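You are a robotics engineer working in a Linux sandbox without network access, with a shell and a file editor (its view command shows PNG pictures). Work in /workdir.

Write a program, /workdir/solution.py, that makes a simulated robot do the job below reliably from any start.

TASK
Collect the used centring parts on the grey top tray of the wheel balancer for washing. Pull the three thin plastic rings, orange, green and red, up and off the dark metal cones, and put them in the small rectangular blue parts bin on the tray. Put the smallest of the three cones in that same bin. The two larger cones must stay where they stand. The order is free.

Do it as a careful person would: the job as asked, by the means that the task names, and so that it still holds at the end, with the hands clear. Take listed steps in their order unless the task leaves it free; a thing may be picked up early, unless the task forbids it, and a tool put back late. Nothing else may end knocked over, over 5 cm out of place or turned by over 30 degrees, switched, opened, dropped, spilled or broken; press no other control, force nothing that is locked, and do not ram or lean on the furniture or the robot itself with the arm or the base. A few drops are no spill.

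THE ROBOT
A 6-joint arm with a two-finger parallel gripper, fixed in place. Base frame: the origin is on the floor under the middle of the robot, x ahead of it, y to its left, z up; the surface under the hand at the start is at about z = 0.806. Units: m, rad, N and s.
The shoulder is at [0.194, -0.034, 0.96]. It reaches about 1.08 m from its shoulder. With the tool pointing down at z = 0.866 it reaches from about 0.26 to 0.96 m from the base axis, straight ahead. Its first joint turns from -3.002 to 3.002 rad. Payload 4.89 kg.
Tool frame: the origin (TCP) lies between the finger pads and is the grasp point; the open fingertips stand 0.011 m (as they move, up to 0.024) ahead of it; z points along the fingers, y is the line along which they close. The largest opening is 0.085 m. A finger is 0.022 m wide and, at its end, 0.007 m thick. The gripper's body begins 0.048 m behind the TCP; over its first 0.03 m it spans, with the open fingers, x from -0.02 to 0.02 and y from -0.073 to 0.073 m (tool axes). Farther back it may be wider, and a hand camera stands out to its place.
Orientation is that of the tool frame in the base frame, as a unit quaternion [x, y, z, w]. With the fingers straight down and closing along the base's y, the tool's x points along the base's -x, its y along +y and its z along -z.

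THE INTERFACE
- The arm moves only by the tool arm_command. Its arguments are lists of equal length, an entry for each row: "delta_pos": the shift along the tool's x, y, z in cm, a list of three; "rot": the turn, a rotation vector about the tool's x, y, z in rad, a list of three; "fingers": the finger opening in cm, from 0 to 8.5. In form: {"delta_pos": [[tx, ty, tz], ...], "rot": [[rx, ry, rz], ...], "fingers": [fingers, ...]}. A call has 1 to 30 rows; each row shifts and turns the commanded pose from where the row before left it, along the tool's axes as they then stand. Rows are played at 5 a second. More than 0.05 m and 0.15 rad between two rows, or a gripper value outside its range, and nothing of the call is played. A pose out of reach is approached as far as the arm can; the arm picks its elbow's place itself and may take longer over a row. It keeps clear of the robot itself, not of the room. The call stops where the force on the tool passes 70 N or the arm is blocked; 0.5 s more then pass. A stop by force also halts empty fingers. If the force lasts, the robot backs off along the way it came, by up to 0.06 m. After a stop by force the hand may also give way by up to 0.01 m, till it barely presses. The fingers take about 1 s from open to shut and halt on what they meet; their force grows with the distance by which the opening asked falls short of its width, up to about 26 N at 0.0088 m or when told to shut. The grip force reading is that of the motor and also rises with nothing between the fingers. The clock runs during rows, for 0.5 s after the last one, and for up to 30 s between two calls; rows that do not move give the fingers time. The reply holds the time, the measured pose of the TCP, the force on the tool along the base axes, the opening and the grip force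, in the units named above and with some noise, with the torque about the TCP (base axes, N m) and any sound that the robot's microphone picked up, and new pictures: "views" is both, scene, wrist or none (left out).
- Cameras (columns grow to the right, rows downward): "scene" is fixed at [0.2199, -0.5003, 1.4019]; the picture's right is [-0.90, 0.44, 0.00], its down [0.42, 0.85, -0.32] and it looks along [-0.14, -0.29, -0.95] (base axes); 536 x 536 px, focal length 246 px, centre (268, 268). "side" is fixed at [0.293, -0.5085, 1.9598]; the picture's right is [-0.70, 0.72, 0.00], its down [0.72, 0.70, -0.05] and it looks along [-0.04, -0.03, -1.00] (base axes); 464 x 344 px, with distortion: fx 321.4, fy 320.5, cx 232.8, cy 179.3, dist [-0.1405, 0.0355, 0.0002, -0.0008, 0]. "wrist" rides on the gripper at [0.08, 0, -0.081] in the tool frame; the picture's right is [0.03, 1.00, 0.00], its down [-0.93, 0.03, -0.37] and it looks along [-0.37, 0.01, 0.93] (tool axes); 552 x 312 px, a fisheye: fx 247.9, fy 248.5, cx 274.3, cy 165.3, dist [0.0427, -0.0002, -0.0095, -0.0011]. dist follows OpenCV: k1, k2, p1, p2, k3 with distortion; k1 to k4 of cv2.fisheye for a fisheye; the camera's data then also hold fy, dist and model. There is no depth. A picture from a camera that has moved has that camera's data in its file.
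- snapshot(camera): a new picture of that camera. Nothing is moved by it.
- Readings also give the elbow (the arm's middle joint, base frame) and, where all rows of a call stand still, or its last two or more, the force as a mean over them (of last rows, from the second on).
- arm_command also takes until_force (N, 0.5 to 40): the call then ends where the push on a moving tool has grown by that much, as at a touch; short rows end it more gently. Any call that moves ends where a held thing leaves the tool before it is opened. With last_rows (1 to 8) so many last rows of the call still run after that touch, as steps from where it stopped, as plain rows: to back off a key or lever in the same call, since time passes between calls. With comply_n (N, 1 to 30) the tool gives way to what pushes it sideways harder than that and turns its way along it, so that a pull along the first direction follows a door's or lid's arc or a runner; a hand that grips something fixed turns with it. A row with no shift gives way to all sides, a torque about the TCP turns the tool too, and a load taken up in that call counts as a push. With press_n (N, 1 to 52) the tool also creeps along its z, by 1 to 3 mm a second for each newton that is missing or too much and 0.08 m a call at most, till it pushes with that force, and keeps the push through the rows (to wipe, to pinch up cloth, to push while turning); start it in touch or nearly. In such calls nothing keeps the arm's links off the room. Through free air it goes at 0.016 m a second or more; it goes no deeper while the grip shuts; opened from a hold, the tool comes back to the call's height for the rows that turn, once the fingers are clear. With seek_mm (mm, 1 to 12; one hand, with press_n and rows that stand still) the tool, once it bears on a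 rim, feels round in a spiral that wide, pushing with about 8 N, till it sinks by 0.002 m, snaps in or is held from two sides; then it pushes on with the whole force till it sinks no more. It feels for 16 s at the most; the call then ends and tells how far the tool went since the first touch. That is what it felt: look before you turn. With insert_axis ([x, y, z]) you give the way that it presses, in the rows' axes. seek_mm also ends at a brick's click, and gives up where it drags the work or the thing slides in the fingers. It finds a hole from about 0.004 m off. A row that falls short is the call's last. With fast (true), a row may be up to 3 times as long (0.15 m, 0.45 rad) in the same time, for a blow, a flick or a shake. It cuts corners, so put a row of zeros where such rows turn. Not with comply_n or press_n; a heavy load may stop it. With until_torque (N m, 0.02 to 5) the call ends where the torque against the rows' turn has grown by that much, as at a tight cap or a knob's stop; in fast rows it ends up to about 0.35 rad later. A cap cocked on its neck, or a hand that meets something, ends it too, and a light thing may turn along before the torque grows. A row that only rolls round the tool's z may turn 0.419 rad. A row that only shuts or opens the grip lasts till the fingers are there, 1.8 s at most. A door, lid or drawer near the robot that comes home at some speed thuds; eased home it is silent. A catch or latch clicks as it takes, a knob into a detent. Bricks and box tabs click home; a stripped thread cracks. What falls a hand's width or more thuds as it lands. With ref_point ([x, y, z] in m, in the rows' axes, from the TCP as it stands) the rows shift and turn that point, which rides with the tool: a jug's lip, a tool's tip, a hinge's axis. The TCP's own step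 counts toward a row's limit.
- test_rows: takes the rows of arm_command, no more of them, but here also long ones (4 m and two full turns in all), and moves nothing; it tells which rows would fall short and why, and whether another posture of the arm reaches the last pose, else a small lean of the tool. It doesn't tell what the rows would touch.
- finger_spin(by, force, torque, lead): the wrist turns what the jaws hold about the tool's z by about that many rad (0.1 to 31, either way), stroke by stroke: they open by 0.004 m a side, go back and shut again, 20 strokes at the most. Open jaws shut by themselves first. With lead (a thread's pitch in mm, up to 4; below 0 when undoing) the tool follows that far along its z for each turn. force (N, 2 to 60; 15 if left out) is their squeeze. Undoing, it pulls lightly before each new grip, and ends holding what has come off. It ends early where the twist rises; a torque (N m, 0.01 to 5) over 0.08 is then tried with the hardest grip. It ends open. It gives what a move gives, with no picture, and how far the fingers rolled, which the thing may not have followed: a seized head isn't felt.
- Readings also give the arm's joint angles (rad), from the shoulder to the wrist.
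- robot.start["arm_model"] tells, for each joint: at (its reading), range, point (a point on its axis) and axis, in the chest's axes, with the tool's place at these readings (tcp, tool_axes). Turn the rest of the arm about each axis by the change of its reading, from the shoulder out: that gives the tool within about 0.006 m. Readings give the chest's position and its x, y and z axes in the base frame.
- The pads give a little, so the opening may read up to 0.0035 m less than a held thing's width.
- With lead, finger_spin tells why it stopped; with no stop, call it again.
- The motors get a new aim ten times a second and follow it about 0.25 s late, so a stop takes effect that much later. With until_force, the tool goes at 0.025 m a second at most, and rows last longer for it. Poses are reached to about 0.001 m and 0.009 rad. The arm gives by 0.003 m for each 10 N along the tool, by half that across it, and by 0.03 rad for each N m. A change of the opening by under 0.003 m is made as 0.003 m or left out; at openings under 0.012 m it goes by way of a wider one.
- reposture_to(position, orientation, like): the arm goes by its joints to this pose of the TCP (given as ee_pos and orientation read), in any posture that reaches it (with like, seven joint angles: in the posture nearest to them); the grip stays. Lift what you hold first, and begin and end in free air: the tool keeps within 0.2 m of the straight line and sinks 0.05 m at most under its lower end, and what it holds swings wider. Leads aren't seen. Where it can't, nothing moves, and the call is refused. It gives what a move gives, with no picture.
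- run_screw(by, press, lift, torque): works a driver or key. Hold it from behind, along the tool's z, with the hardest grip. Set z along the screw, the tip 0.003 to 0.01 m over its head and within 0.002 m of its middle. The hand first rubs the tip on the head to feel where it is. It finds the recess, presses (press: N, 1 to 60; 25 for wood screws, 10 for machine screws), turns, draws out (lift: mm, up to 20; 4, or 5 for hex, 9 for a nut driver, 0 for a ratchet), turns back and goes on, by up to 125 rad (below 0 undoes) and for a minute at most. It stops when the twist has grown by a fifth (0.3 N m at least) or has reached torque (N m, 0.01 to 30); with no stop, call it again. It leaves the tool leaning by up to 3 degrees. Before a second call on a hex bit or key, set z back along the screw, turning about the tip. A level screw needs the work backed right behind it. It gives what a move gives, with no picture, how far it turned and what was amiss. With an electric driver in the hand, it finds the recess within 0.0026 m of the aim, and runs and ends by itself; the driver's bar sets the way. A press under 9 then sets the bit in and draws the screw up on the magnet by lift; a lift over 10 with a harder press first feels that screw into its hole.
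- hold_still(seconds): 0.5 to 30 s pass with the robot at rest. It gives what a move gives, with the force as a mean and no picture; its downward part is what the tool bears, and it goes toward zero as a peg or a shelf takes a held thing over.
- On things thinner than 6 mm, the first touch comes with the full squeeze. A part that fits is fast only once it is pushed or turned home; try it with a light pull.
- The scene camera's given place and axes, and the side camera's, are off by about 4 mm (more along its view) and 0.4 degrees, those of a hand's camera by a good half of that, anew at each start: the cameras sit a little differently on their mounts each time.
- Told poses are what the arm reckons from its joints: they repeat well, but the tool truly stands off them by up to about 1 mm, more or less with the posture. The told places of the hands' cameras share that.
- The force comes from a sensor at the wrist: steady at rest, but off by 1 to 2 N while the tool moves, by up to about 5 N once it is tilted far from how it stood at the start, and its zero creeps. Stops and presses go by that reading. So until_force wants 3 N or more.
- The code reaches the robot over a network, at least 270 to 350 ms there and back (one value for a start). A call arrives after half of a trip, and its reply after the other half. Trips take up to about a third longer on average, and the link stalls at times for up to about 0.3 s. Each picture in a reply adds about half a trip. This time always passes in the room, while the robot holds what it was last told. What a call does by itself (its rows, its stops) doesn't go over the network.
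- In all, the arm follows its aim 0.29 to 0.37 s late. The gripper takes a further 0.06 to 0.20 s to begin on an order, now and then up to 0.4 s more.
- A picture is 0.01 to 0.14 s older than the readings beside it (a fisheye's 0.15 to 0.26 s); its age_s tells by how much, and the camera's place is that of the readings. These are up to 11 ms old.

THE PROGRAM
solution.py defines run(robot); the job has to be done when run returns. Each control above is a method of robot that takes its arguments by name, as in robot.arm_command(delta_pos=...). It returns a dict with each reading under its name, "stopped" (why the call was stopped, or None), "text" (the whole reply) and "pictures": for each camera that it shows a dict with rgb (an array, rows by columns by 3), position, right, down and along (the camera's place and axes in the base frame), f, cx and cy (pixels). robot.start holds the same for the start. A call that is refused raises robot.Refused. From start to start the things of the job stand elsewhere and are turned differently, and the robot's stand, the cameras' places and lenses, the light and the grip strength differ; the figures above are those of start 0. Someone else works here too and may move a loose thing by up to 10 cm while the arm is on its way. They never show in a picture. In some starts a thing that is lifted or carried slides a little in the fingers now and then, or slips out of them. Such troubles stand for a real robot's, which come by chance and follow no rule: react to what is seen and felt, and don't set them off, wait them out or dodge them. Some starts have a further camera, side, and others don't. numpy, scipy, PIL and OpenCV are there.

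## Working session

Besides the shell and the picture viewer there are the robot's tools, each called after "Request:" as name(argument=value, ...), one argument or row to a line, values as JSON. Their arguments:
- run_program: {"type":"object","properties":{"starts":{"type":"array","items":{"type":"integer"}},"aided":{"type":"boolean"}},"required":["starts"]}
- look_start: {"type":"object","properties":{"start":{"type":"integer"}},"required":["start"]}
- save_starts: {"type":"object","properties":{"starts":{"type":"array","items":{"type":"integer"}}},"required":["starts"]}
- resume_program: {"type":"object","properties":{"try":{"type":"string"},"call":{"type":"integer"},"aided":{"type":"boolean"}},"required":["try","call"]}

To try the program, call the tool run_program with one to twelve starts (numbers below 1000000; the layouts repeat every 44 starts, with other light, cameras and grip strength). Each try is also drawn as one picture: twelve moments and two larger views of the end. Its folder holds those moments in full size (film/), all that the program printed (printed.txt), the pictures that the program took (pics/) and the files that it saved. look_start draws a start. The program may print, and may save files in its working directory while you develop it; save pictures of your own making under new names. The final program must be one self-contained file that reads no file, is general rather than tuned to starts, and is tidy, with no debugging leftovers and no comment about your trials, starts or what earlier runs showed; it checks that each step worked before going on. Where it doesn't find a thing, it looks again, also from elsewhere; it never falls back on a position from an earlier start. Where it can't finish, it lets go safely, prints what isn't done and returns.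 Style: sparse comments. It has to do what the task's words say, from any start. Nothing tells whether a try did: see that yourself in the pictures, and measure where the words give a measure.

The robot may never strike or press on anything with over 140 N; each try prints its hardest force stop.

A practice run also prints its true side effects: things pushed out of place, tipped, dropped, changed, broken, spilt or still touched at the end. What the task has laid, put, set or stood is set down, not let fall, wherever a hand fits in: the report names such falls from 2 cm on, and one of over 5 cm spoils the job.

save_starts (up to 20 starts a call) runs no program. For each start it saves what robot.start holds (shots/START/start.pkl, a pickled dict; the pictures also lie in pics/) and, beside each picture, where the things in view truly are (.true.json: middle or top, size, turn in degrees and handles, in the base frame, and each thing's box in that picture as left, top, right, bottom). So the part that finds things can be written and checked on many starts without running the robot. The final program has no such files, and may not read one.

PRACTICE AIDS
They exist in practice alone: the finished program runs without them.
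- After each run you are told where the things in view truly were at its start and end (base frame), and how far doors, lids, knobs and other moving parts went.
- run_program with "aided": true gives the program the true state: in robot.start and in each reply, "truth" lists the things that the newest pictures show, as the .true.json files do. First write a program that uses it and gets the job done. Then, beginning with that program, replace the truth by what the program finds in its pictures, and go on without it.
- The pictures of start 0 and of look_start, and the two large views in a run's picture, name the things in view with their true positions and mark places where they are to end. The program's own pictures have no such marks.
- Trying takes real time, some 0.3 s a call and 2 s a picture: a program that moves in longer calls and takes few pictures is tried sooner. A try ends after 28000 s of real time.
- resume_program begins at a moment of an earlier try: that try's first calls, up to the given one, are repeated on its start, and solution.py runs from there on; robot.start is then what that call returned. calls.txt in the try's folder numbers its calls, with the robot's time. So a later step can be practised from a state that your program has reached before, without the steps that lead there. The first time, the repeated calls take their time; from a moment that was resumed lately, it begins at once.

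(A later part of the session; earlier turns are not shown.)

```bash
cd /workdir && cat src/20_vision.py
```

```text
# ---------------------------------------------------------------- vision

HUES = {"red ring": (-25, 12), "orange ring": (12, 50), "green ring": (90, 170), "bin": (200, 245)}
WARM_HUES = (-25, 50)


class View:
    """One picture with its camera model."""

    def __init__(self, reply, camera, mount=(0, 0, 0)):
        pic = reply["pictures"][camera]
        self.rgb = np.asarray(pic["rgb"], np.float32)
        self.grey = cv2.GaussianBlur(np.log(self.rgb.mean(2) + 15), (0, 0), 0.7)
        u, _, vt = np.linalg.svd(np.array([pic["right"], pic["down"], pic["along"]], float))
        self.axes = u @ vt
        self.pos = np.asarray(pic["position"], float) + np.dot(mount, self.axes)
        self.f = np.array([pic["f"], pic.get("fy") or pic["f"]], float)
        self.c = np.array([pic["cx"], pic["cy"]], float) - 0.5
        self.fisheye = pic.get("model") == "fisheye"
        self.dist = np.zeros(5) if pic.get("dist") is None else np.asarray(pic["dist"], float)
        self.camera, self.on_hand = camera, camera == "wrist"
        free = np.ones(self.grey.shape, np.uint8)
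        if self.on_hand:
            self._blank_hand(free, reply)
        self.plain = self.free = cv2.erode(free, np.ones((7, 7)), borderValue=0).astype(np.float32)

    def _blank_hand(self, free, reply):
        _, patches = cv2.connectedComponents((self.grey < np.log(27)).astype(np.uint8))
        for corner in {patches[0, 0], patches[0, -1], patches[-1, 0], patches[-1, -1]} - {0}:
            free[patches == corner] = 0
        for link in hand_links(mm(reply["width"])):
            hull = cv2.convexHull(self.project(Pose.read(reply).world(link)).astype(np.int32))
            cv2.fillPoly(free, [hull], 0)
            cv2.polylines(free, [hull], True, 0, 9)

    def hide(self, part):
        """Leaves out the pixels that a part covers."""
        hull = cv2.convexHull(self.project(part.rims).astype(np.int32))
        for image in (self.free, self.plain, self.colour):
            cv2.fillPoly(image, [hull], 0)
            cv2.polylines(image, [hull], True, 0, 13)

    def _distort(self, xy):
        k1, k2, p1, p2, k3 = self.dist
        x, y = xy[..., 0], xy[..., 1]
        s = np.minimum(x * x + y * y, 4.0)
        skew = np.stack([2 * p1 * x * y + p2 * (s + 2 * x * x), 2 * p2 * x * y + p1 * (s + 2 * y * y)], -1)
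        return xy * (1 + s * (k1 + s * (k2 + s * k3)))[..., None] + skew

    def _bend(self, theta):
        k, s = self.dist, np.minimum(theta * theta, 2.0)
        return 1 + s * (k[0] + s * (k[1] + s * (k[2] + s * k[3])))

    def project(self, pts):
        c = (pts - self.pos) @ self.axes.T
        if not self.fisheye:
            return self._distort(c[..., :2] / np.maximum(c[..., 2:], 0.02)) * self.f + self.c
        r = np.hypot(c[..., 0], c[..., 1]) + 1e-12
        theta = np.arctan2(r, c[..., 2])
        return c[..., :2] * (theta * self._bend(theta) / r)[..., None] * self.f + self.c

    def rays(self, px):
        xy = (px - self.c) / self.f
        if self.fisheye:
            theta = r = np.linalg.norm(xy, axis=-1, keepdims=True) + 1e-12
            for _ in range(8):
                theta = r / self._bend(theta)
            return np.hstack([xy * np.sin(theta) / r, np.cos(theta)]) @ self.axes
        plain = xy
        for _ in range(12):
            plain = plain + xy - self._distort(plain)
        return unit(np.hstack([plain, np.ones((len(xy), 1))])) @ self.axes

    def sees(self, pts):
        return sample(self.free, self.project(pts)) > 0.5

    def range_to(self, point):
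        return np.linalg.norm(point - self.pos)

    def outline(self, corners, pieces=4):
        """Pixels along a closed polygon in space."""
        corners = np.asarray(corners)
        steps = np.arange(pieces)[:, None] / pieces
        pts = corners[..., None, :] + steps * (np.roll(corners, -1, -2) - corners)[..., None, :]
        return self.project(pts.reshape(corners.shape[:-2] + (-1, 3)))

    def read_colours(self, tray, warm_cast=0.0):
        """Hue and colourfulness of what lies on the tray, with the tray's own grey as white."""
        lanes = tray.world(Tray.LANES)
        greys = sample(self.rgb, self.project(lanes))[self.sees(lanes)] + 1
        cast = np.median(greys / greys.mean(1, keepdims=True), 0) if len(greys) > 8 else np.ones(3, np.float32)
        rgb = cv2.GaussianBlur(self.rgb, (0, 0), 0.5) / np.clip(cast, 0.85, 1.15)
        # The fringe of a red or orange thing takes the hue of its core, not that of a blend.
        warmth = excess(rgb[..., :1], rgb[..., 1:].max(2, keepdims=True))
        pure = np.where(warmth > 0, cv2.GaussianBlur(rgb * warmth ** 4, (0, 0), 1.5), rgb)
        self.hue = (cv2.cvtColor(pure, cv2.COLOR_RGB2HSV)[..., 0] + 60) % 360 - 60
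        self.hue[self.hue < 70] -= warm_cast
        self.colour = (rgb.max(2) - rgb.min(2)) / (rgb.max(2) + 30)
        self.on_tray = np.zeros_like(self.free)
        x, y = Tray.HALF + Tray.WALL
        rim = tray.world([(-x, -y, 0.03), (x, -y, 0.03), (x, y, 0.03), (-x, y, 0.03)])
        cv2.fillPoly(self.on_tray, [self.outline(rim, 40).astype(np.int32)], 1)
        for low, high in Tray.CONTROLS:
            hull = cv2.convexHull(self.project(tray.world(lattice(*zip(low, high)))).astype(np.int32))
            cv2.fillPoly(self.on_tray, [hull], 0)
        self.plain = self.free * (cv2.dilate(self.colour, np.ones((3, 3))) < 0.22)

    def tint(self, hues, on_tray=True):
        """Colourfulness of the pixels within a range of hues."""
        return self.colour * ((self.hue > hues[0]) & (self.hue <= hues[1])) * (self.on_tray if on_tray else 1)

    def rise(self, px, normals, reach):
        return sample(self.grey, px + reach * normals) - sample(self.grey, px - reach * normals)

    def edges(self, px, normals, reach=1.2):
        """Softly limited rise of the brightness along normals; zero where the picture cannot tell."""
        return np.tanh(self.rise(px, normals, reach) / 0.2) * sample(self.plain, px)

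    def lines(self, px, normals, reach):
        """By how much the brightness changes more across a curve than along it, whichever side is darker."""
        across, along = [np.tanh(abs(self.rise(px, n, reach)) / 0.13) for n in (normals, normals[..., ::-1] * (1, -1))]
        return (across - along) * sample(self.free, px)


def curve_normals(px):
    along = unit(np.gradient(px, axis=-2))
    return np.stack([along[..., 1], -along[..., 0]], -1)


def fit_mount(replies):
    """How far the hand's camera is off its told place, in its own axes, by where the open fingers show."""
    sets = [(View(r, "wrist"), Pose.read(r).world(pad_edges(r["width"]))) for r in replies]

    def score(shifts, reach):
        total = 0
        for view, pts in sets:
            px = view.project(pts - (shifts @ view.axes)[..., None, None, :])
            rise = view.rise(px, curve_normals(view.project(pts)), reach) * (px[..., 1] < len(view.grey) - 3)
            total = total + abs(np.tanh(rise / 0.3).mean(-1)).mean(-1)
        return total

    shifts = lattice(np.linspace(-0.007, 0.007, 21), np.linspace(-0.007, 0.007, 15), np.linspace(-0.012, 0.012, 17))
    return climb(lambda shift: score(shift, 1.0), shifts[score(shifts, 1.5).argmax()], [0.0004, 0.0004, 0.001], 80)[0]


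def tray_likeness(tray, view):
    """How well the lit screen and the even grey lanes agree with a pose of the tray."""
    screen, lanes = tray.world(Tray.SCREEN), tray.world(Tray.LANES)
    rgb = sample(view.rgb, view.project(screen))[view.sees(screen)]
    lit = np.where((rgb[:, 2] > 150) & (rgb[:, 2] > rgb[:, 0] + 10), 1, -1).sum() / (len(rgb) + 2)
    logs = np.log(sample(view.rgb, view.project(lanes))[view.sees(lanes)] + 10)
    if len(logs) < 10:
        return 0.0
    off = logs - np.median(logs, 0)
    shade = off.mean(1, keepdims=True)
    return 0.5 * lit + np.mean((abs(shade[:, 0]) < 0.25) & (abs(off - shade).max(1) < 0.04))


def find_tray(views):
    """The tray, by matching its walls and dividers on the pictures laid flat; None if nothing resembles it."""
    cell = 0.01
    xs, ys = np.arange(-0.9, 1.7, cell / 2), np.arange(-1.7, 1.7, cell / 2)
    level = np.dstack([*np.meshgrid(xs, ys), np.full((len(ys), len(xs)), ROUGH_TRAY_HEIGHT + 0.03)])
    field = 0
    for view in views:
        px = view.project(level)
        grey = sample(view.grey, px)
        gx, gy = cv2.Sobel(grey, cv2.CV_32F, 1, 0) / 8, cv2.Sobel(grey, cv2.CV_32F, 0, 1) / 8
        power = gx * gx + gy * gy
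        lines = np.dstack([gx * gx - gy * gy, 2 * gx * gy, -power]) / (power + 0.025 ** 2)[..., None]
        lines[..., 2] += 0.3
        field = field + cv2.GaussianBlur(lines * sample(view.free, px)[..., None], (0, 0), 1.5)[::2, ::2]

    u, v = np.meshgrid(np.arange(-60, 61) * cell, np.arange(-60, 61) * cell)
    half_x, half_y = Tray.HALF
    guesses = []
    for yaw in np.radians(np.arange(0, 360, 2.5)):
        x, y = np.cos(yaw) * u + np.sin(yaw) * v, np.cos(yaw) * v - np.sin(yaw) * u
        off_line = np.min([abs(x - k) for k in (-half_x, half_x) + Tray.DIVIDERS], 0)
        ridges = (np.exp(-(off_line / 0.012) ** 2) * (abs(y) < half_y)
                  - np.exp(-((abs(y) - half_y) / 0.012) ** 2) * (abs(x) < half_x))
        bare = (abs(x) < half_x) & (abs(y) < half_y - 0.025) & (off_line > 0.028)
        template = np.dstack([ridges * np.cos(2 * yaw), ridges * np.sin(2 * yaw), 0.15 * bare]).astype(np.float32)
        match = cv2.matchTemplate(field, template, cv2.TM_CCORR)
        for _ in range(3):
            j, i = np.unravel_index(match.argmax(), match.shape)
            guesses.append((match[j, i], Tray(np.array([xs[2 * i + 120], ys[2 * j + 120], ROUGH_TRAY_HEIGHT]), yaw)))
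            match[max(j - 8, 0):j + 9, max(i - 8, 0):i + 9] = 0
    top = max(m for m, _ in guesses)
    ranked = [(m / top + np.mean([tray_likeness(t, v) for v in views]), t) for m, t in guesses if m > 0.55 * top]
    score, tray = max(ranked, key=lambda r: r[0], default=(0, None))
    return fit_tray(tray, views) if score > 1.4 else None


def fit_tray(tray, views, wide=True):
    """Refines the tray's pose on the edges of its walls and dividers."""
    (x, y), d = Tray.HALF, Tray.DIVIDER_HALF
    lines = []
    for s in (-1, 1):
        for out, z, facing in ((Tray.WALL, Tray.RIM, 0), (0, Tray.RIM, 0), (0, 0, -s)):
            lines += [((s * (x + out), -y, z), (s * (x + out), y, z), (facing, 0, 0)),
                      ((-x, s * (y + out), z), (x, s * (y + out), z), (0, facing, 0))]
        for k, (z, facing) in product(Tray.DIVIDERS, ((Tray.DIVIDER_TOP, 0), (0, s))):
            lines.append(((k + s * d, -y, z), (k + s * d, y, z), (facing, 0, 0)))
    sets = []
    for view in views:
        eye = tray.local(view.pos)
        pts = np.array([np.linspace(a, b, 40) for a, b, facing in lines if (eye - a) @ facing >= 0])
        keep = view.sees(tray.world(pts)) & (angle_between(eye - pts, UP) < 1.1)
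        if keep.any():
            sets.append((view, pts[keep], curve_normals(view.project(tray.world(pts)))[keep]))

    def shifted(q):
        return Tray(tray.world([q[0], q[1], 0]), tray.yaw + q[2])

    def score(q):
        moved = shifted(q)
        return sum(abs(view.edges(view.project(moved.world(pts)), normals)).sum() for view, pts, normals in sets)

    best = np.zeros(3)
    if wide:
        shifts, turns = np.linspace(-0.024, 0.024, 17), np.linspace(-0.035, 0.035, 11)
        best = max(lattice(shifts, [0], turns), key=score)
        best = max(lattice(best[:1], 1.5 * np.linspace(-0.024, 0.024, 33), best[2:]), key=score)
    steps = np.array([0.002, 0.002, 0.004])
    return shifted(climb(lambda q: score(q) - np.sum(((q - best) / steps) ** 2), best, steps, 80)[0])


def tray_map(tray, z, cell):
    """A grid of points over the tray, rows by columns by 3."""
    xs, ys = [np.arange(-h, h, cell) for h in Tray.HALF]
    return tray.world(lattice(xs, ys, [z])).reshape(len(xs), len(ys), 3)


def peaks(values, grid, count, apart):
    values, found = values.copy(), []
    for _ in range(count):
        at = np.unravel_index(values.argmax(), values.shape)
        found.append((grid[at], values[at]))
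        values[flat_distance(grid, grid[at]) < apart] = -np.inf
    return found


def colour_spots(views, tray, hues, size, least_area, count=1):
    """Middles of the largest patches of a colour on the tray."""
    cell = 0.003
    grid = tray_map(tray, 0.03, cell)
    cover = np.max([sample(v.tint(hues), v.project(grid)) > 0.12 for v in views], 0).astype(np.float32)
    area = cv2.GaussianBlur(cover, (0, 0), size / cell, borderType=cv2.BORDER_CONSTANT) * 2 * np.pi * size ** 2
    return [p for p, a in peaks(area, grid, count, 2.5 * size) if a > least_area]


def warm_spots(views, tray):
    return colour_spots(views, tray, WARM_HUES, 0.03, 1e-4, 2)


def warm_cast(views, tray):
    """By how much a camera shifts the hue halfway between the red and the orange ring; None unless both show."""
    medians = []
    for spot in warm_spots(views, tray):
        hues = np.hstack([v.hue[ring_pixels(v, WARM_HUES, spot, 0.055)[1] > 0] for v in views])
        medians += [np.median(hues)] if len(hues) else []
    return np.mean(medians) - HUES["red ring"][1] if len(medians) == 2 and np.ptp(medians) > 9 else None


def bare_places(views, tray, radius):
    """Points of the tray's floor with nothing dark or coloured within the radius."""
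    cell = 0.005
    grid = tray_map(tray, 0, cell)
    bare = np.zeros(grid.shape[:2], bool)
    for view in views:
        px = view.project(grid)
        seen = (sample(view.plain, px) > 0.9) & (angle_between(view.pos - grid, UP) < 1.1)
        grey = sample(view.grey, px)
        if seen.any():
            bare |= seen & (grey > np.median(grey[seen]) - 0.3)
    bare &= tray.wall_distance(grid + 0.01 * UP) > cell
    room = cv2.distanceTransform(np.pad(bare, 1).astype(np.uint8), cv2.DIST_L2, 5)[1:-1, 1:-1] * cell
    return grid[::3, ::3][room[::3, ::3] > radius]


def ring_pixels(view, hues, near, within, on_tray=True):
    """Rays to the pixels of a ring's colour around a point, and the mask they come from."""
    tint = view.tint(hues, on_tray)
    window = np.zeros_like(tint)
    cv2.fillPoly(window, [view.project(circle(near, near - view.pos, within, 24)).astype(np.int32)], 1)
    tint = tint * window
    strong = tint[tint > 0.11]
    if len(strong) < 8:
        return np.zeros((0, 3)), window * 0
    mask = tint > max(0.11, 0.6 * np.percentile(strong, 90))
    px = np.argwhere(mask)[:, ::-1].astype(float)
    return view.rays(px[np.random.default_rng(0).permutation(len(px))[:400]]), mask.astype(np.float32)


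def circle_misses(view, rays, centre, axis, radius, n=32):
    """By what angle each ray passes a circle."""
    side = unit(np.cross(rays, view.axes[1]))
    spokes = heading(np.linspace(0, 2 * np.pi, n + 1)) @ frame(axis, (0.8, 0.5, 0.33)).T
    pts = centre - view.pos + radius * (1 + (np.pi / n) ** 2 / 3) * spokes
    a, b = side @ pts.T, np.cross(rays, side) @ pts.T
    da, db, a, b = np.diff(a), np.diff(b), a[:, :-1], b[:, :-1]
    t = np.clip(-(a * da + b * db) / (da * da + db * db + 1e-15), 0, 1)
    return np.hypot(a + t * da, b + t * db).min(1) / view.range_to(centre)


def tipped(axis, lean):
    return unit(frame(axis) @ turn([lean[0], lean[1], 0], 1) @ UP)


def ring_agreement(name, ring, view, on_tray=True):
    """The share of the ring that shows its colour in a picture, and the share of that colour that it explains."""
    rays, mask = ring_pixels(view, HUES[name], ring.centre, ring.wide + 0.015, on_tray)
    pts = circle(ring.centre, ring.axis, ring.radius, 60)
    seen = view.sees(pts)
    if seen.sum() < 12 or not len(rays):
        return 0.0, 0.0
    slack = 0.0065 / view.range_to(ring.centre) + 1 / view.f[0]
    misses = circle_misses(view, rays, ring.centre, ring.axis, ring.radius)
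    return np.mean(sample(mask, view.project(pts))[seen] > 0.3), np.mean(abs(misses) < slack)


def fit_ring(name, guess, views, any_way=False, on_tray=True, within=0.065, trust=(0.05, 0.03, 3, 0.003)):
    """The ring closest to the rays of its colour. trust: likely errors of the guess's place, height, axis, radius."""
    sets = [(v, ring_pixels(v, HUES[name], guess.centre, within, on_tray)[0]) for v in views]
    sets = [(v, rays) for v, rays in sets if len(rays) >= 8]
    if not sets:
        return None
    spread = np.repeat(trust, (2, 1, 2, 1))

    def solve(axis, start, count):
        def residuals(q):
            pose = (guess.centre + q[:3], tipped(axis, q[3:5]), guess.radius + q[5])
            misses = np.hstack([circle_misses(v, rays[:count], *pose) * v.range_to(guess.centre) for v, rays in sets])
            return np.hstack([np.sqrt(np.log1p((misses / 0.005) ** 2) * 100 / len(misses)), q / spread])
        return least_squares(residuals, start, x_scale=[1, 1, 1, 30, 30, 1], max_nfev=15, xtol=1e-3, ftol=1e-4), axis

    axes = [guess.axis] + (list(unit(heading(np.arange(6) * np.pi / 3) + 0.6 * UP)) if any_way else [])
    best, axis = min((solve(a, np.zeros(6), 70) for a in axes), key=lambda s: s[0].cost)
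    q = solve(axis, best.x, 400)[0].x
    axis = tipped(axis, q[3:5])
    return Part.ring(name, guess.centre + q[:3], axis * np.sign(axis[2] + 1e-9), guess.radius + q[5])


def cone_contours(cone, view):
    """Pixels and outward normals along the cone's outline, its bore and the edge of the end that faces the camera."""
    hull = cv2.convexHull(view.project(cone.rims).astype(np.float32))[:, 0]
    hull = np.vstack([hull, hull[:1]])
    run = np.hstack([0, np.cumsum(np.linalg.norm(np.diff(hull, axis=0), axis=1))])
    at = np.linspace(0, run[-1], 48, endpoint=False)
    sign = 1 if (view.pos - cone.centre) @ cone.axis > 0 else -1
    curves = [np.column_stack([np.interp(at, run, hull[:, k]) for k in (0, 1)])]
    curves += [view.project(circle(cone.end(sign), cone.axis, r, 48))
               for r in (cone.bore, cone.narrow if sign > 0 else cone.wide)]
    px = np.array(curves)
    normals = curve_normals(px)
    outward = np.sign(np.sum(normals * (px - px.mean(1, keepdims=True)), -1, keepdims=True))
    facing = np.clip(4 * sign * unit(view.pos - cone.end(sign)) @ cone.axis, 0, 1)
    return px, normals * outward, facing


def cone_score(cone, views, shifts=np.zeros((1, 3)), reach=1.2):
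    """How well the cone shows, for each shift of it: upright it is dark with a darker bore, otherwise it may shine."""
    total = 0
    for view in views:
        px, normals, facing = cone_contours(cone, view)
        offsets = view.project(cone.centre + shifts) - view.project(cone.centre)
        rise = (view.lines if cone.tilt > 0 else view.edges)(px + offsets[:, None, None], normals, reach)
        total = total + 0.5 * rise[:, 0].mean(1) + facing * (0.35 * rise[:, 1] + 0.15 * abs(rise[:, 2])).mean(1)
    return total / len(views)


def fit_upright_cone(names, foot, views, scale=USUAL_SCALE, span=0.016):
    """Of the named cones, the one that best fits near a point of the floor: its score, name and shape."""
    shifts = lattice(*[np.arange(-span, span + 0.001, 0.002)] * 2, [0])
    fits = []
    for name in names:
        def build(q):
            return Part.cone(name, foot + [q[0], q[1], 0], q[2])

        shift = shifts[cone_score(Part.cone(name, foot, scale), views, shifts, 2.0).argmax()]
        q, score = climb(lambda q: cone_score(build(q), views)[0] - 6 * (q[2] - scale) ** 2,
                         [shift[0], shift[1], scale], [0.0015, 0.0015, 0.025], 70)
        fits.append((score, name, build(q)))
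    return max(fits, key=lambda f: f[0])


def fit_fallen_cone(name, foot, views, scale):
    """The best fit of a cone that leans, lies on its side or stands on its head: its score and shape."""
    upright = Part.cone(name, foot, scale)
    shifts = lattice(*[np.linspace(-0.03, 0.03, 21)] * 2, [0])

    def resting(shift, axis):
        cone = replace(upright, axis=axis)
        return replace(cone, centre=cone.centre + shift + (foot[2] - cone.rims[:, 2].min()) * UP)

    guesses = []
    for tilt in np.radians([15, 32, 50, 70, 90, 108, 130, 155, 180]):
        for side in np.linspace(0, 2 * np.pi, 1 + int(19 * np.sin(tilt)), endpoint=False):
            axis = turn(heading(side), tilt) @ UP
            scores = cone_score(resting(0, axis), views, shifts, 2.5)
            guesses.append((scores.max(), shifts[scores.argmax()], axis))
    fits = []
    for _, shift, axis in sorted(guesses, key=lambda g: -g[0])[:6]:
        def build(q):
            return resting(q[:3], tipped(axis, q[3:]))

        q, score = climb(lambda q: cone_score(build(q), views)[0] - 5 * abs(q[2]),
                         [*shift, 0, 0], [0.002, 0.002, 0.002, 0.1, 0.1], 120)
        fits.append((score, build(q)))
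    return max(fits, key=lambda f: f[0])


def outline_score(cone, views):
    return cone_score(replace(cone, axis=tipped(cone.axis, (1e-3, 0))), views)[0]


def bore_contrast(cone, view):
    """How much darker the bore is than nearly all of the cone's top face."""
    def shade(radius, percentile):
        px = view.project(circle(cone.end(1), UP, radius, 40))
        clear = sample(view.plain, px) > 0.5
        return np.percentile(sample(view.grey, px)[clear], percentile) if clear.sum() > 10 else np.nan

    return np.nan_to_num(shade(cone.radius, 15) - shade(0.6 * cone.bore, 70))


def dark_spots(views, tray, z, size, count, near=None, within=np.inf):
    """Places on the tray that are darker than their surroundings at the given height."""
    cell = 0.004
    grid = tray_map(tray, z, cell)
    total, seen_by = 0, 0
    for view in views:
        px = view.project(grid)
        weight = sample(view.plain * view.on_tray, px) * (angle_between(view.pos - grid, UP) < 1.25)
        grey = sample(view.grey, px) * weight
        blur = [[cv2.GaussianBlur(m, (0, 0), s / cell) for m in (grey, weight)] for s in (size, 0.05)]
        (inner, inner_weight), (outer, outer_weight) = blur
        seen = inner_weight > 0.35
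        total = total + seen * (outer / (outer_weight + 1e-6) - inner / (inner_weight + 1e-6))
        seen_by = seen_by + seen
    dark = total / (seen_by + 0.3) * (tray.wall_distance(grid - (z - 0.02) * UP) > 0.012)
    if near is not None:
        dark = dark * (flat_distance(grid, near) < within)
    return [p - z * UP for p, depth in peaks(dark, grid, count, 0.06) if depth > 0.17]


def find_cones(views, tray, near=None, within=np.inf, scale=USUAL_SCALE):
    """The upright cones that show in the views, by name."""
    fits = []
    for foot in dark_spots(views, tray, 0.043, 0.008, 4 if near is not None else 7, near, within):
        seeing = [v for v in views if v.sees(foot + 0.04 * UP)]
        if seeing:
            score, name, cone = fit_upright_cone(CONE_RADII, foot, seeing, scale)
            contrast = max(bore_contrast(cone, v) for v in seeing)
            if score > 0.25 and (contrast > 0.2 or not seeing[0].on_hand):
                fits.append((score + 0.5 * contrast, name, cone))
    found = {}
    for _, name, cone in sorted(fits, key=lambda f: -f[0]):
        if all(flat_distance(cone.centre, c.centre) > 0.8 * (cone.wide + c.wide) for c in found.values()):
            found.setdefault(name, cone)
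    return found


def busy_spots(views, tray, count, near=None, within=np.inf):
    """Places on the tray with edges that belong neither to its walls nor to a coloured thing."""
    cell = 0.002
    grid = tray_map(tray, 0.03, cell)
    busy = 0
    for view in views:
        px, sight = view.project(grid), grid - view.pos
        on_rays = [grid + sight * dz / sight[..., 2:] for dz in (-0.03, -0.015, 0.005)]
        clear = np.all([tray.wall_distance(p) > 0.007 for p in on_rays], 0) & (angle_between(sight, -UP) < 1.0)
        slope = np.hypot(*np.gradient(view.grey)) * cv2.erode(view.plain * view.on_tray, np.ones((7, 7)))
        busy = busy + cv2.GaussianBlur(clear * np.tanh(excess(sample(slope, px), 0.02) / 0.04), (0, 0), 0.022 / cell)
    if near is not None:
        busy = busy * (flat_distance(grid, near) < within)
    return [p - 0.03 * UP for p, level in peaks(busy, grid, count, 0.07) if level > 0.03]


def find_fallen_cone(name, views, tray, near, within, scale):
    """The named cone in whatever way it has come to lie, apart from the other cones."""
    others = [c for n, c in find_cones(views, tray, near, within + 0.05, scale).items() if n != name]
    fits = []
    for foot in busy_spots(views, tray, 3, near, within):
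        score, cone = fit_fallen_cone(name, foot, views, scale)
        rivals = [outline_score(c, views) for c in others if flat_distance(c.centre, cone.centre) < c.wide]
        fits += [(score, cone)] * int(score > max(rivals + [0.33 if len(views) > 1 else 0.27]))
    return max(fits, key=lambda f: f[0], default=(0, None))[1]


class BinSight:
    """Compares poses of the bin with the blue of one picture."""

    def __init__(self, view, near):
        self.view = view
        px = view.project(circle(near + 0.035 * UP, near - view.pos, 0.16, 24))
        self.low = np.maximum(px.min(0), 0).astype(int)
        high = np.maximum(px.max(0), self.low + 1).astype(int)
        crop = np.s_[self.low[1]:high[1], self.low[0]:high[0]]
        blue = np.clip((view.tint(HUES["bin"], on_tray=False) - 0.15) / 0.2, 0, 1)
        hidden = np.pad(view.free[5:-5, 5:-5] == 0, 5)
        enclosed = cv2.morphologyEx(((blue > 0.3) | hidden).astype(np.uint8), cv2.MORPH_CLOSE, np.ones((3, 3)))
        cv2.fillPoly(enclosed, cv2.findContours(enclosed, cv2.RETR_EXTERNAL, cv2.CHAIN_APPROX_SIMPLE)[0], 1)
        against = view.free * ((view.colour < 0.2) | (blue > 0)) * (1 - cv2.erode(enclosed, np.ones((3, 3))))
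        self.evidence = (blue - (1 - blue) * against)[crop].astype(np.float32)

    def draw(self, tub):
        mask = np.zeros((2 * self.evidence.shape[0], 2 * self.evidence.shape[1]), np.uint8)
        for px in self.view.outline(tub.faces()):
            cv2.fillPoly(mask, [np.round((px - self.low + 0.25) * 16).astype(np.int32)], 255, shift=3)
        return cv2.resize(mask, self.evidence.shape[::-1], interpolation=cv2.INTER_AREA).astype(np.float32) / 255

    def match(self, tub):
        return float(self.draw(tub).ravel() @ self.evidence.ravel())


def fit_bin(guess, views, any_way=False, sized=False):
    """The bin whose outline covers the blue of the views best, and how well, up to 1."""
    sights = [BinSight(v, guess.centre) for v in views]
    sights = [(s, np.maximum(s.evidence, 0).sum()) for s in sights if s.evidence.size]
    sights = [(s, blue) for s, blue in sights if blue > 40]
    if not sights:
        return guess, 0.0

    def build(q):
        return Bin(guess.centre + [q[0], q[1], 0], q[2], guess.scale if sized else np.clip(q[3], 0.85, 1.1))

    def score(q):
        tub = build(q)
        return np.mean([s.match(tub) / blue for s, blue in sights])

    starts = [(0, 0, guess.yaw, guess.scale)]
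    if any_way:
        turns = sorted([(0, 0, yaw, guess.scale) for yaw in np.arange(12) * np.pi / 12], key=score)[-2:]
        starts = [np.add(q, (0, 0, flip, 0)) for q in turns for flip in (0, np.pi)]
    count = 3 if sized else 4
    rough = max((climb(score, q[:count], [0.008, 0.008, 0.12, 0.03][:count], 60) for q in starts), key=lambda r: r[1])
    q, best = climb(score, rough[0], [0.002, 0.002, 0.03, 0.01][:count], 100)
    return build(q), best


def find_in_bin(name, tub, view, radii):
    """The named part, if a picture from above shows it in the bin."""
    inside = tub.world(tub.scale * lattice(np.linspace(-0.044, 0.044, 45), np.linspace(-0.07, 0.07, 71), [0.012]))
    if name not in RING_RADII:
        inside = inside + 0.022 * UP
        drab = view.free * (cv2.dilate(view.colour, np.ones((3, 3))) < 0.27)
        hits = inside[sample(drab, view.project(inside)) > 0.5]
        return Part.cone(name, hits.mean(0) - 0.02 * UP, tub.scale) if len(hits) > 0.07 * len(inside) else None
    hits = inside[sample(view.tint(HUES[name], on_tray=False), view.project(inside)) > 0.11]
    if len(hits) < 60:
        return None
    guess = Part.ring(name, hits.mean(0), UP, radii[name])
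    ring = fit_ring(name, guess, [view], on_tray=False, trust=(0.03, 0.003, 0.1, 0.0003))
    if ring and tub.holds(ring.centre) and ring_agreement(name, ring, view, on_tray=False)[0] > 0.4:
        return ring
    return None
```

```bash
cd /workdir && cat src/30_arm.py src/40_plan.py
```

```text
# ---------------------------------------------------------------- arm

class Kinematics:
    """The arm's geometry, elbow up, with lengths from the arm's own model."""
    SWING, ROLL = 1.83, 2.95

    def __init__(self, start):
        model = start["arm_model"]
        pts, side = np.array(model["point"])[[0, 1, 3, 4, 5]], np.array(model["axis"][1])
        self.base = pts[0] + start["chest position"]
        self.span = sum(np.linalg.norm(np.cross(pts[k + 1] - pts[k], side)) for k in (1, 2)) - 0.007
        self.offset = (pts[4] - pts[0]) @ side
        self.hand = (model["tcp"] - pts[4]) @ model["tool_axes"][2]
        self.wrist = np.linalg.norm(np.cross(model["tcp"] - pts[4], model["tool_axes"][2]))

    def _wrist(self, p, z):
        """The first joint's angle, the axis of the fifth joint, and the three joints of the wrist."""
        last = p - self.hand * z
        d = last - self.base
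        swing = np.arctan2(d[..., 1], d[..., 0]) - np.arcsin(np.clip(self.offset / flat_distance(d, 0), -1, 1))
        side = heading(swing + np.pi / 2)
        out = unit(np.cross(z, side))
        middle = last - self.wrist * out
        return swing, out, np.stack([middle - self.offset * side, middle, last], -2)

    @staticmethod
    def _nearest(swing):
        """How near the wrist may come; on the left, the elbow would meet the post behind the base."""
        return np.interp(swing, (0.15, 0.45), (0.25, 0.45))

    def swing(self, pose):
        return self._wrist(pose.p, pose.R[..., 2])[0]

    def wrist_points(self, pose):
        return self._wrist(pose.p, pose.R[..., 2])[2]

    def roll(self, pose):
        x, z = pose.R[..., 0], pose.R[..., 2]
        out = self._wrist(pose.p, z)[1]
        return np.arctan2(dot(x, np.cross(out, z)), -dot(x, out))

    def rolled(self, p, z, roll):
        out = self._wrist(p, z)[1]
        x = np.sin(roll)[..., None] * np.cross(out, z) - np.cos(roll)[..., None] * out
        return Pose.from_axes(p, np.cross(z, x), z)

    def strain(self, pose):
        """A cost that grows toward the arm's limits and is infinite beyond them."""
        swing, _, wrist = self._wrist(pose.p, pose.R[..., 2])
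        spare = np.stack([(self.span - np.linalg.norm(wrist[..., 0, :] - self.base, axis=-1)) / 0.015,
                          (flat_distance(wrist[..., 2, :], self.base) - self._nearest(swing)) / 0.05,
                          (self.SWING - abs(swing)) / 0.05,
                          (self.ROLL - abs(self.roll(pose))) / 0.2])
        return np.where(spare.min(0) < 0, np.inf, 0.15 * np.sum(excess(1, spare) ** 2, 0))

    def within_reach(self, pose):
        """The pose, shifted as far as the arm's limits need."""
        swing, _, wrist = self._wrist(pose.p, pose.R[..., 2])
        first, last = wrist[..., 0, :] - self.base, (wrist[..., 2, :] - self.base) * (1, 1, 0)
        far = excess(np.linalg.norm(first, axis=-1), self.span)
        distance = np.maximum(np.linalg.norm(last, axis=-1), self._nearest(swing)) - 1.1 * far
        bearing = np.clip(swing, -self.SWING, self.SWING) + np.arcsin(self.offset / distance)
        return pose.shifted(distance[..., None] * heading(bearing) - last)


class Arm:
    """Plays poses as rows, and keeps the latest readings."""

    def __init__(self, robot):
        self.robot = robot
        self.kin = Kinematics(robot.start)
        self._read(robot.start)
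        self.opening = min(self.width, MAX_OPENING)

    def _read(self, reply):
        self.reply = reply
        self.pose = Pose.read(reply)
        self.width, self.stopped = reply["width"], bool(reply.get("stopped"))
        force = reply.get("mean force")
        self.force = np.array(reply["contact_force"] if force is None else force, float)

    def _rows(self, poses):
        pairs = list(zip([self.pose] + poses, poses))
        return dict(delta_pos=[(100 * a.R.T @ (b.p - a.p)).tolist() for a, b in pairs],
                    rot=[Rot.from_matrix(a.R.T @ b.R).as_rotvec().tolist() for a, b in pairs],
                    fingers=[100 * float(self.opening)] * len(poses))

    def play(self, poses, guard=None, picture=False):
        """Goes through the poses; False if the arm was stopped or fell short."""
        poses = poses + poses[-1:] * (2 if picture else 1)
        for k in range(0, len(poses), 30):
            batch = poses[k:k + 30]
            options = {} if guard is None else {"until_force": guard}
            views = "wrist" if picture and k + 30 >= len(poses) else "none"
            self._read(self.robot.arm_command(**self._rows(batch), views=views, **options))
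            twist = Rot.from_matrix(self.pose.R.T @ batch[-1].R).magnitude()
            if self.stopped or np.linalg.norm(self.pose.p - batch[-1].p) > 0.015 or twist > 0.06:
                return False
        return True

    def move(self, goal, step=0.04, **options):
        return self.play(self.pose.line_to(goal, step), **options)

    def swing_to(self, angle, **options):
        """Turns the first joint alone, which is what keeps the arm clear of the post behind the base."""
        base, pose = self.kin.base, self.pose
        by = np.clip(angle, -self.kin.SWING, self.kin.SWING) - self.kin.swing(pose)
        turns = [turn(UP, a) for a in np.linspace(0, by, 2 + int(abs(by) / 0.03))[1:]]
        return self.play([Pose(base + t @ (pose.p - base), t @ pose.R) for t in turns], **options)

    def feel(self, goal, force=3.5, slow_part=0.02):
        """Goes straight to the goal, slowly at the end; False if a touch ended it."""
        way = goal.p - self.pose.p
        near = goal.shifted(-unit(way) * min(slow_part, np.linalg.norm(way)))
        return self.play(self.pose.line_to(near, 0.012) + near.line_to(goal, 0.002), guard=force)

    def rest(self, rows=2, **options):
        return self.play([self.pose] * rows, **options)

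    def grip(self, opening):
        self.opening = opening
        return self.rest(3)


# ---------------------------------------------------------------- planning

TRAVEL_HEIGHT = 0.098
APPROACH = 0.06
RING_OPENING, CONE_OPENING, WALL_OPENING = 0.028, 0.04, 0.018


@dataclass
class Grasp:
    pose: Pose
    opening: float
    held: Part
    cost: float


@dataclass
class Release:
    pose: Pose
    opening: float
    fall: float


def cheapest(known_cost, further_cost):
    """Index and cost of the best option; the further cost is reckoned only for those that can still win."""
    order = np.argsort(known_cost)[:min(np.isfinite(known_cost).sum(), 30000)]
    best, least = None, np.inf
    for ids in np.array_split(order, len(order) // 80 + 1):
        if not len(ids) or known_cost[ids[0]] >= least:
            break
        cost = known_cost[ids] + further_cost(ids)
        if cost.min() < least:
            best, least = ids[cost.argmin()], cost.min()
    return best, least


def tightness(gap, least, ample):
    return np.where(gap < least, np.inf, 1.5 * (excess(ample, gap) / ample) ** 2)


def orientations(leans, rolls):
    """Tool axes for each roll, pointing down and leaning to twelve sides by each of the leans."""
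    down = Pose.from_axes(None, heading(np.asarray(rolls) + np.pi / 2), np.tile(-UP, (len(rolls), 1))).R
    lean, side = lattice(np.radians(leans), np.arange(12) * np.pi / 6).T
    tips = Rot.from_rotvec(np.vstack([np.zeros(3), lean[:, None] * heading(side + rolls[0])])).as_matrix()
    return (tips[:, None] @ down).reshape(-1, 3, 3)


def wall_grasps(part):
    """Poses that pinch the part's wall, or its two faces; the part in the hand for each; and their costs."""
    ring = part.is_ring
    pitches = np.arange(-50, 51, 10) if ring else np.arange(-20, 21, 10)
    slants = [-16, -8, 0, 8, 16, 24] + [75, 90, 105] * int(abs(part.axis[2]) < 0.9)
    pasts = [0.007, 0.005, 0.0035, 0.002, 0.0005, -0.001] if ring else [0.006, 0.002, -0.002, -0.006]
    face, around, pitch, slant, flip, past = lattice(
        (-1, 1), np.arange(24) * np.pi / 12, np.radians(pitches), np.radians(slants), (-1, 1), pasts).T[..., None]
    by_faces = slant > 1
    normal, outward = face * part.axis, heading(around[:, 0]) @ frame(part.axis, (0.01, 0, 1)).T
    tangent = np.cross(normal, outward)
    y, back = outward * np.cos(slant) - normal * np.sin(slant), normal * np.cos(slant) + outward * np.sin(slant)
    x, z = tangent * np.cos(pitch) + back * np.sin(pitch), tangent * np.sin(pitch) - back * np.cos(pitch)
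    wall = part.radius - 0.004 if ring else part.radius + np.where(face > 0, 0.004, 0.005)
    offset = np.where(by_faces, part.radius - 0.005, wall) * outward
    tip = part.centre + offset + past * z + 0.012 * np.sin(pitch) * x * ring
    poses = Pose.from_axes(tip - tip_lead(0.012) * z, flip * y, z)

    skew = slant - by_faces * np.pi / 2
    cost = 1.5 * pitch ** 2 + np.where(skew < 0, 8, 3) * skew ** 2 + 2.5 * by_faces
    cost = cost + ((pasts[0] - past) / (0.01 if ring else 0.014)) ** 2
    if ring and part.tilt < 0.2:
        cost = np.where(past > part.height / 2 - 0.001, np.inf, cost)

    def held(i):
        squared = turn(tangent[i], skew[i, 0])
        return poses[i].in_hand(replace(part, centre=part.centre + offset[i] - squared @ offset[i], axis=squared @ part.axis))

    return poses, held, cost[:, 0]


class Planner:
    """Chooses poses and routes that the arm reaches and that keep the hand clear of the balancer and the things."""

    def __init__(self, arm, view):
        self.arm, self.kin, self.tray = arm, arm.kin, None
        self.eye, self.eye_axes = (view.pos - arm.pose.p) @ arm.pose.R, view.axes @ arm.pose.R

    def gap(self, sweep, pts, room, things=()):
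        """For each option, the least distance of the points from anything but the floor over the poses of a sweep."""
        least = np.full(len(sweep[0].p), 0.02)
        for poses in sweep:
            live = least > 0
            world = poses[live].world(pts)
            gap = np.full(world.shape[:2], 0.04)
            local = self.tray.local(world)
            tests = [(self.tray.wall_distance, local[..., 2] < Tray.RIM + 0.03),
                     (self.tray.fixture_distance, abs(local[..., 1]) > 0.28)]
            tests += [(t.distance, flat_distance(world, t.centre) < t.extent + 0.03) for t in things]
            for distance, near in tests:
                if near.any():
                    gap[near] = np.minimum(gap[near], distance(world[near]))
            least[live] = np.minimum(least[live], (gap - room).min(1))
        return least

    def wrist_gap(self, poses):
        wrist = self.kin.wrist_points(poses)
        return np.minimum(self.tray.fixture_distance(wrist), wrist[..., 2] - self.tray.centre[2] - 0.06).min(-1) - 0.06

    def lowest(self, poses, pts, room=0):
        return (poses.R[..., 2, :] @ pts.T - room).min(-1) + poses.p[..., 2] - self.tray.centre[2]

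    def effort(self, poses):
        rolling = abs(self.kin.roll(poses) - self.kin.roll(self.arm.pose))
        return self.kin.strain(poses) + np.where(poses.lean < 1.1, 0.6 * poses.lean ** 2, np.inf) + 0.02 * rolling

    def route(self, goal, held=None, step=0.04):
        """Poses that rise above everything on the tray, cross to the goal and sink to it."""
        start, kin = self.arm.pose, self.kin
        pts = hand_shape(mm(self.arm.width))[0]
        pts = pts if held is None else np.vstack([pts, held.rims])
        rolls, zs = (kin.roll(start), kin.roll(goal)), (start.R[:, 2], goal.R[:, 2])
        turning = abs(rolls[1] - rolls[0]) + angle_between(*zs)
        n = 2 + int(max(np.linalg.norm(goal.p - start.p) / step, turning / 0.12) / 3)
        way = kin.rolled(np.linspace(start.p, goal.p, n), unit(np.linspace(*zs, n)), np.linspace(*rolls, n))
        way = way.shifted(excess(TRAVEL_HEIGHT, self.lowest(way, pts))[:, None] * UP)
        for _ in range(30):
            way = kin.within_reach(way)
            close = np.minimum(self.tray.fixture_distance(way.world(pts)).min(1), self.wrist_gap(way)) < 0.03
            if not close.any():
                break
            way = way.shifted(0.005 * close[:, None] * (self.tray.axes[:, 1] + UP))
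        return start.path_through([way[i] for i in range(n)] + [goal], step)

    def viewpoint(self, target, height, earlier=()):
        """A pose from which the hand's camera sees the target, from another side than the earlier views did."""
        axes = orientations((12, 24, 36), np.arange(12) * np.pi / 6)
        bearings = unit(lattice((-0.42, 0, 0.42), (-0.1,), (1,))) @ self.eye_axes
        i, j = lattice(range(len(axes)), range(len(bearings))).T
        sight = np.einsum("nij,nj->ni", axes[i], bearings[j])
        rise = self.tray.centre[2] + height - target[2]
        poses = Pose(target - sight * rise / np.maximum(-sight[:, 2:], 0.3) - axes[i] @ self.eye, axes[i])
        cost = self.effort(poses) + 2 * excess(angle_between(sight, -UP), 0.55) ** 2
        cost += 0.1 * np.linalg.norm(poses.p - self.arm.pose.p, axis=1)
        for view in earlier:
            cost += 4 * excess(0.7, angle_between(sight, target - view.pos)) ** 2
        pts, room = hand_shape(mm(self.arm.opening))

        def crowding(ids):
            gap = np.minimum(self.gap([poses[ids]], pts, room), self.wrist_gap(poses[ids]))
            return np.where((gap < 0.015) | (self.lowest(poses[ids], pts) < TRAVEL_HEIGHT), np.inf, 0)

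        best, _ = cheapest(cost, crowding)
        return None if best is None else poses[best]

    def grasp(self, part, others, failed=()):
        poses, held, cost = wall_grasps(part)
        cost = cost + self.effort(poses) + self.kin.strain(poses.backed(APPROACH)) + self.kin.strain(poses.shifted(0.03 * UP))
        for pose in failed:
            cost = cost + 1.5 * np.exp(-np.sum((poses.p - pose.p) ** 2, 1) / 0.02 ** 2)
        found = []
        for opening, surcharge in ((RING_OPENING, 0), (0.02, 0.4)) if part.is_ring else ((CONE_OPENING, 0), (0.065, 1)):
            pts, room = hand_shape(mm(opening))
            usable = np.isfinite(cost)
            usable[usable] = self.lowest(poses[usable], pts, room) > 0.001

            def crowding(ids):
                at = poses[ids]
                sweep = [at.backed(d) for d in (0.006, 0.02, 0.04, APPROACH)] + [at.backed(APPROACH).shifted(0.03 * UP)]
                resting = np.minimum(self.gap([at], pts, room, others), self.wrist_gap(at))
                own = np.min([part.distance(p.world(pts)).min(1) for p in (at, sweep[1])], 0)
                return (tightness(self.gap(sweep, pts, room, others), 0.001, 0.008) + tightness(own, 0.0005, 0.005)
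                        + np.where(resting < 0.0005, np.inf, 0))

            limit = min([g.cost for g in found], default=np.inf)
            best, total = cheapest(np.where(usable & (cost + surcharge < limit), cost + surcharge, np.inf), crowding)
            if best is not None:
                found.append(Grasp(poses[best], opening, held(best), total))
        return min(found, key=lambda g: g.cost, default=None)

    def release(self, held, spots, spot_costs, others, yaw, leans=(6, 12, 18, 24, 30, 36)):
        """The pose that sets the held part down on one of the spots, as level and as low as there is room for."""
        axes = orientations(leans, yaw + np.arange(24) * np.pi / 12)
        sag = -(axes[:, 2] @ (held.rims - held.centre).T).min(1)
        keep = sag < sag.min() + 0.02
        axes, sag = axes[keep], sag[keep]
        i, j, k = np.indices((len(axes), len(spots), 5)).reshape(3, -1)
        height = sag[i] + np.array([0, 0.004, 0.009, 0.016, 0.028])[k]
        poses = Pose(spots[j] + height[:, None] * UP - (axes @ held.centre)[i], axes[i])
        fall = height - held.height / 2
        cost = spot_costs[j] + 40 * fall + (fall / 0.015) ** 2 + self.effort(poses) + self.kin.strain(poses.shifted(0.07 * UP))
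        opening = max(self.arm.width + 0.011, 0.016)
        pts, room = hand_shape(mm(opening))
        walls = [t for t in others if isinstance(t, Bin)]

        def crowding(ids):
            at = poses[ids]
            sweep = [at.shifted(d * UP) for d in (0.002, 0.02, 0.04, 0.06)]
            blocked = (self.lowest(at, pts, room) < 0) | (self.wrist_gap(at) < 0)
            return (tightness(self.gap(sweep, pts, room, others), 0.0015, 0.007) + np.where(blocked, np.inf, 0)
                    + tightness(self.gap([at], held.rims, 0, walls), 0, 0.003))

        best, _ = cheapest(cost, crowding)
        return None if best is None else Release(poses[best], opening, fall[best])

    def drag(self, tub, home, contents):
        """Poses that slide the bin to another place by a pinch on one of its high walls; None if there are none."""
        wall, along, pitch, flip = lattice(np.arange(3) * np.pi / 2, np.linspace(-0.6, 0.6, 7),
                                           np.radians(np.arange(-40, 41, 10)), (-1, 1)).T[..., None]
        normal, tangent = heading(wall[:, 0]), heading(wall[:, 0] + np.pi / 2)
        z = tangent * np.sin(pitch) - UP * np.cos(pitch)
        rim = tub.scale * (normal + along * tangent + UP) * np.append(Bin.HALF - Bin.WALL / 2, Bin.HEIGHT)
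        pinches = Pose.from_axes(rim - 0.005 * z, flip * normal, z)
        shift, spin = home.centre - tub.centre, wrap(home.yaw - tub.yaw)
        stations = [Placed(tub.centre + t * shift, tub.yaw + t * spin) for t in np.linspace(0, 1, 12)]
        way = [Pose(s.world(pinches.p), s.axes @ pinches.R) for s in stations]
        cost = np.mean([self.effort(p) for p in way + [way[0].backed(APPROACH)]], 0) + 0.3 * along[:, 0] ** 2
        pts, room = hand_shape(mm(WALL_OPENING))

        def crowding(ids):
            gaps = self.gap([p[ids] for p in way], pts, room), self.gap([way[0][ids]], pts, room, contents + [tub])
            return tightness(np.minimum(*gaps), 0.001, 0.008)

        best, _ = cheapest(cost, crowding)
        return None if best is None else [p[best] for p in way]
```

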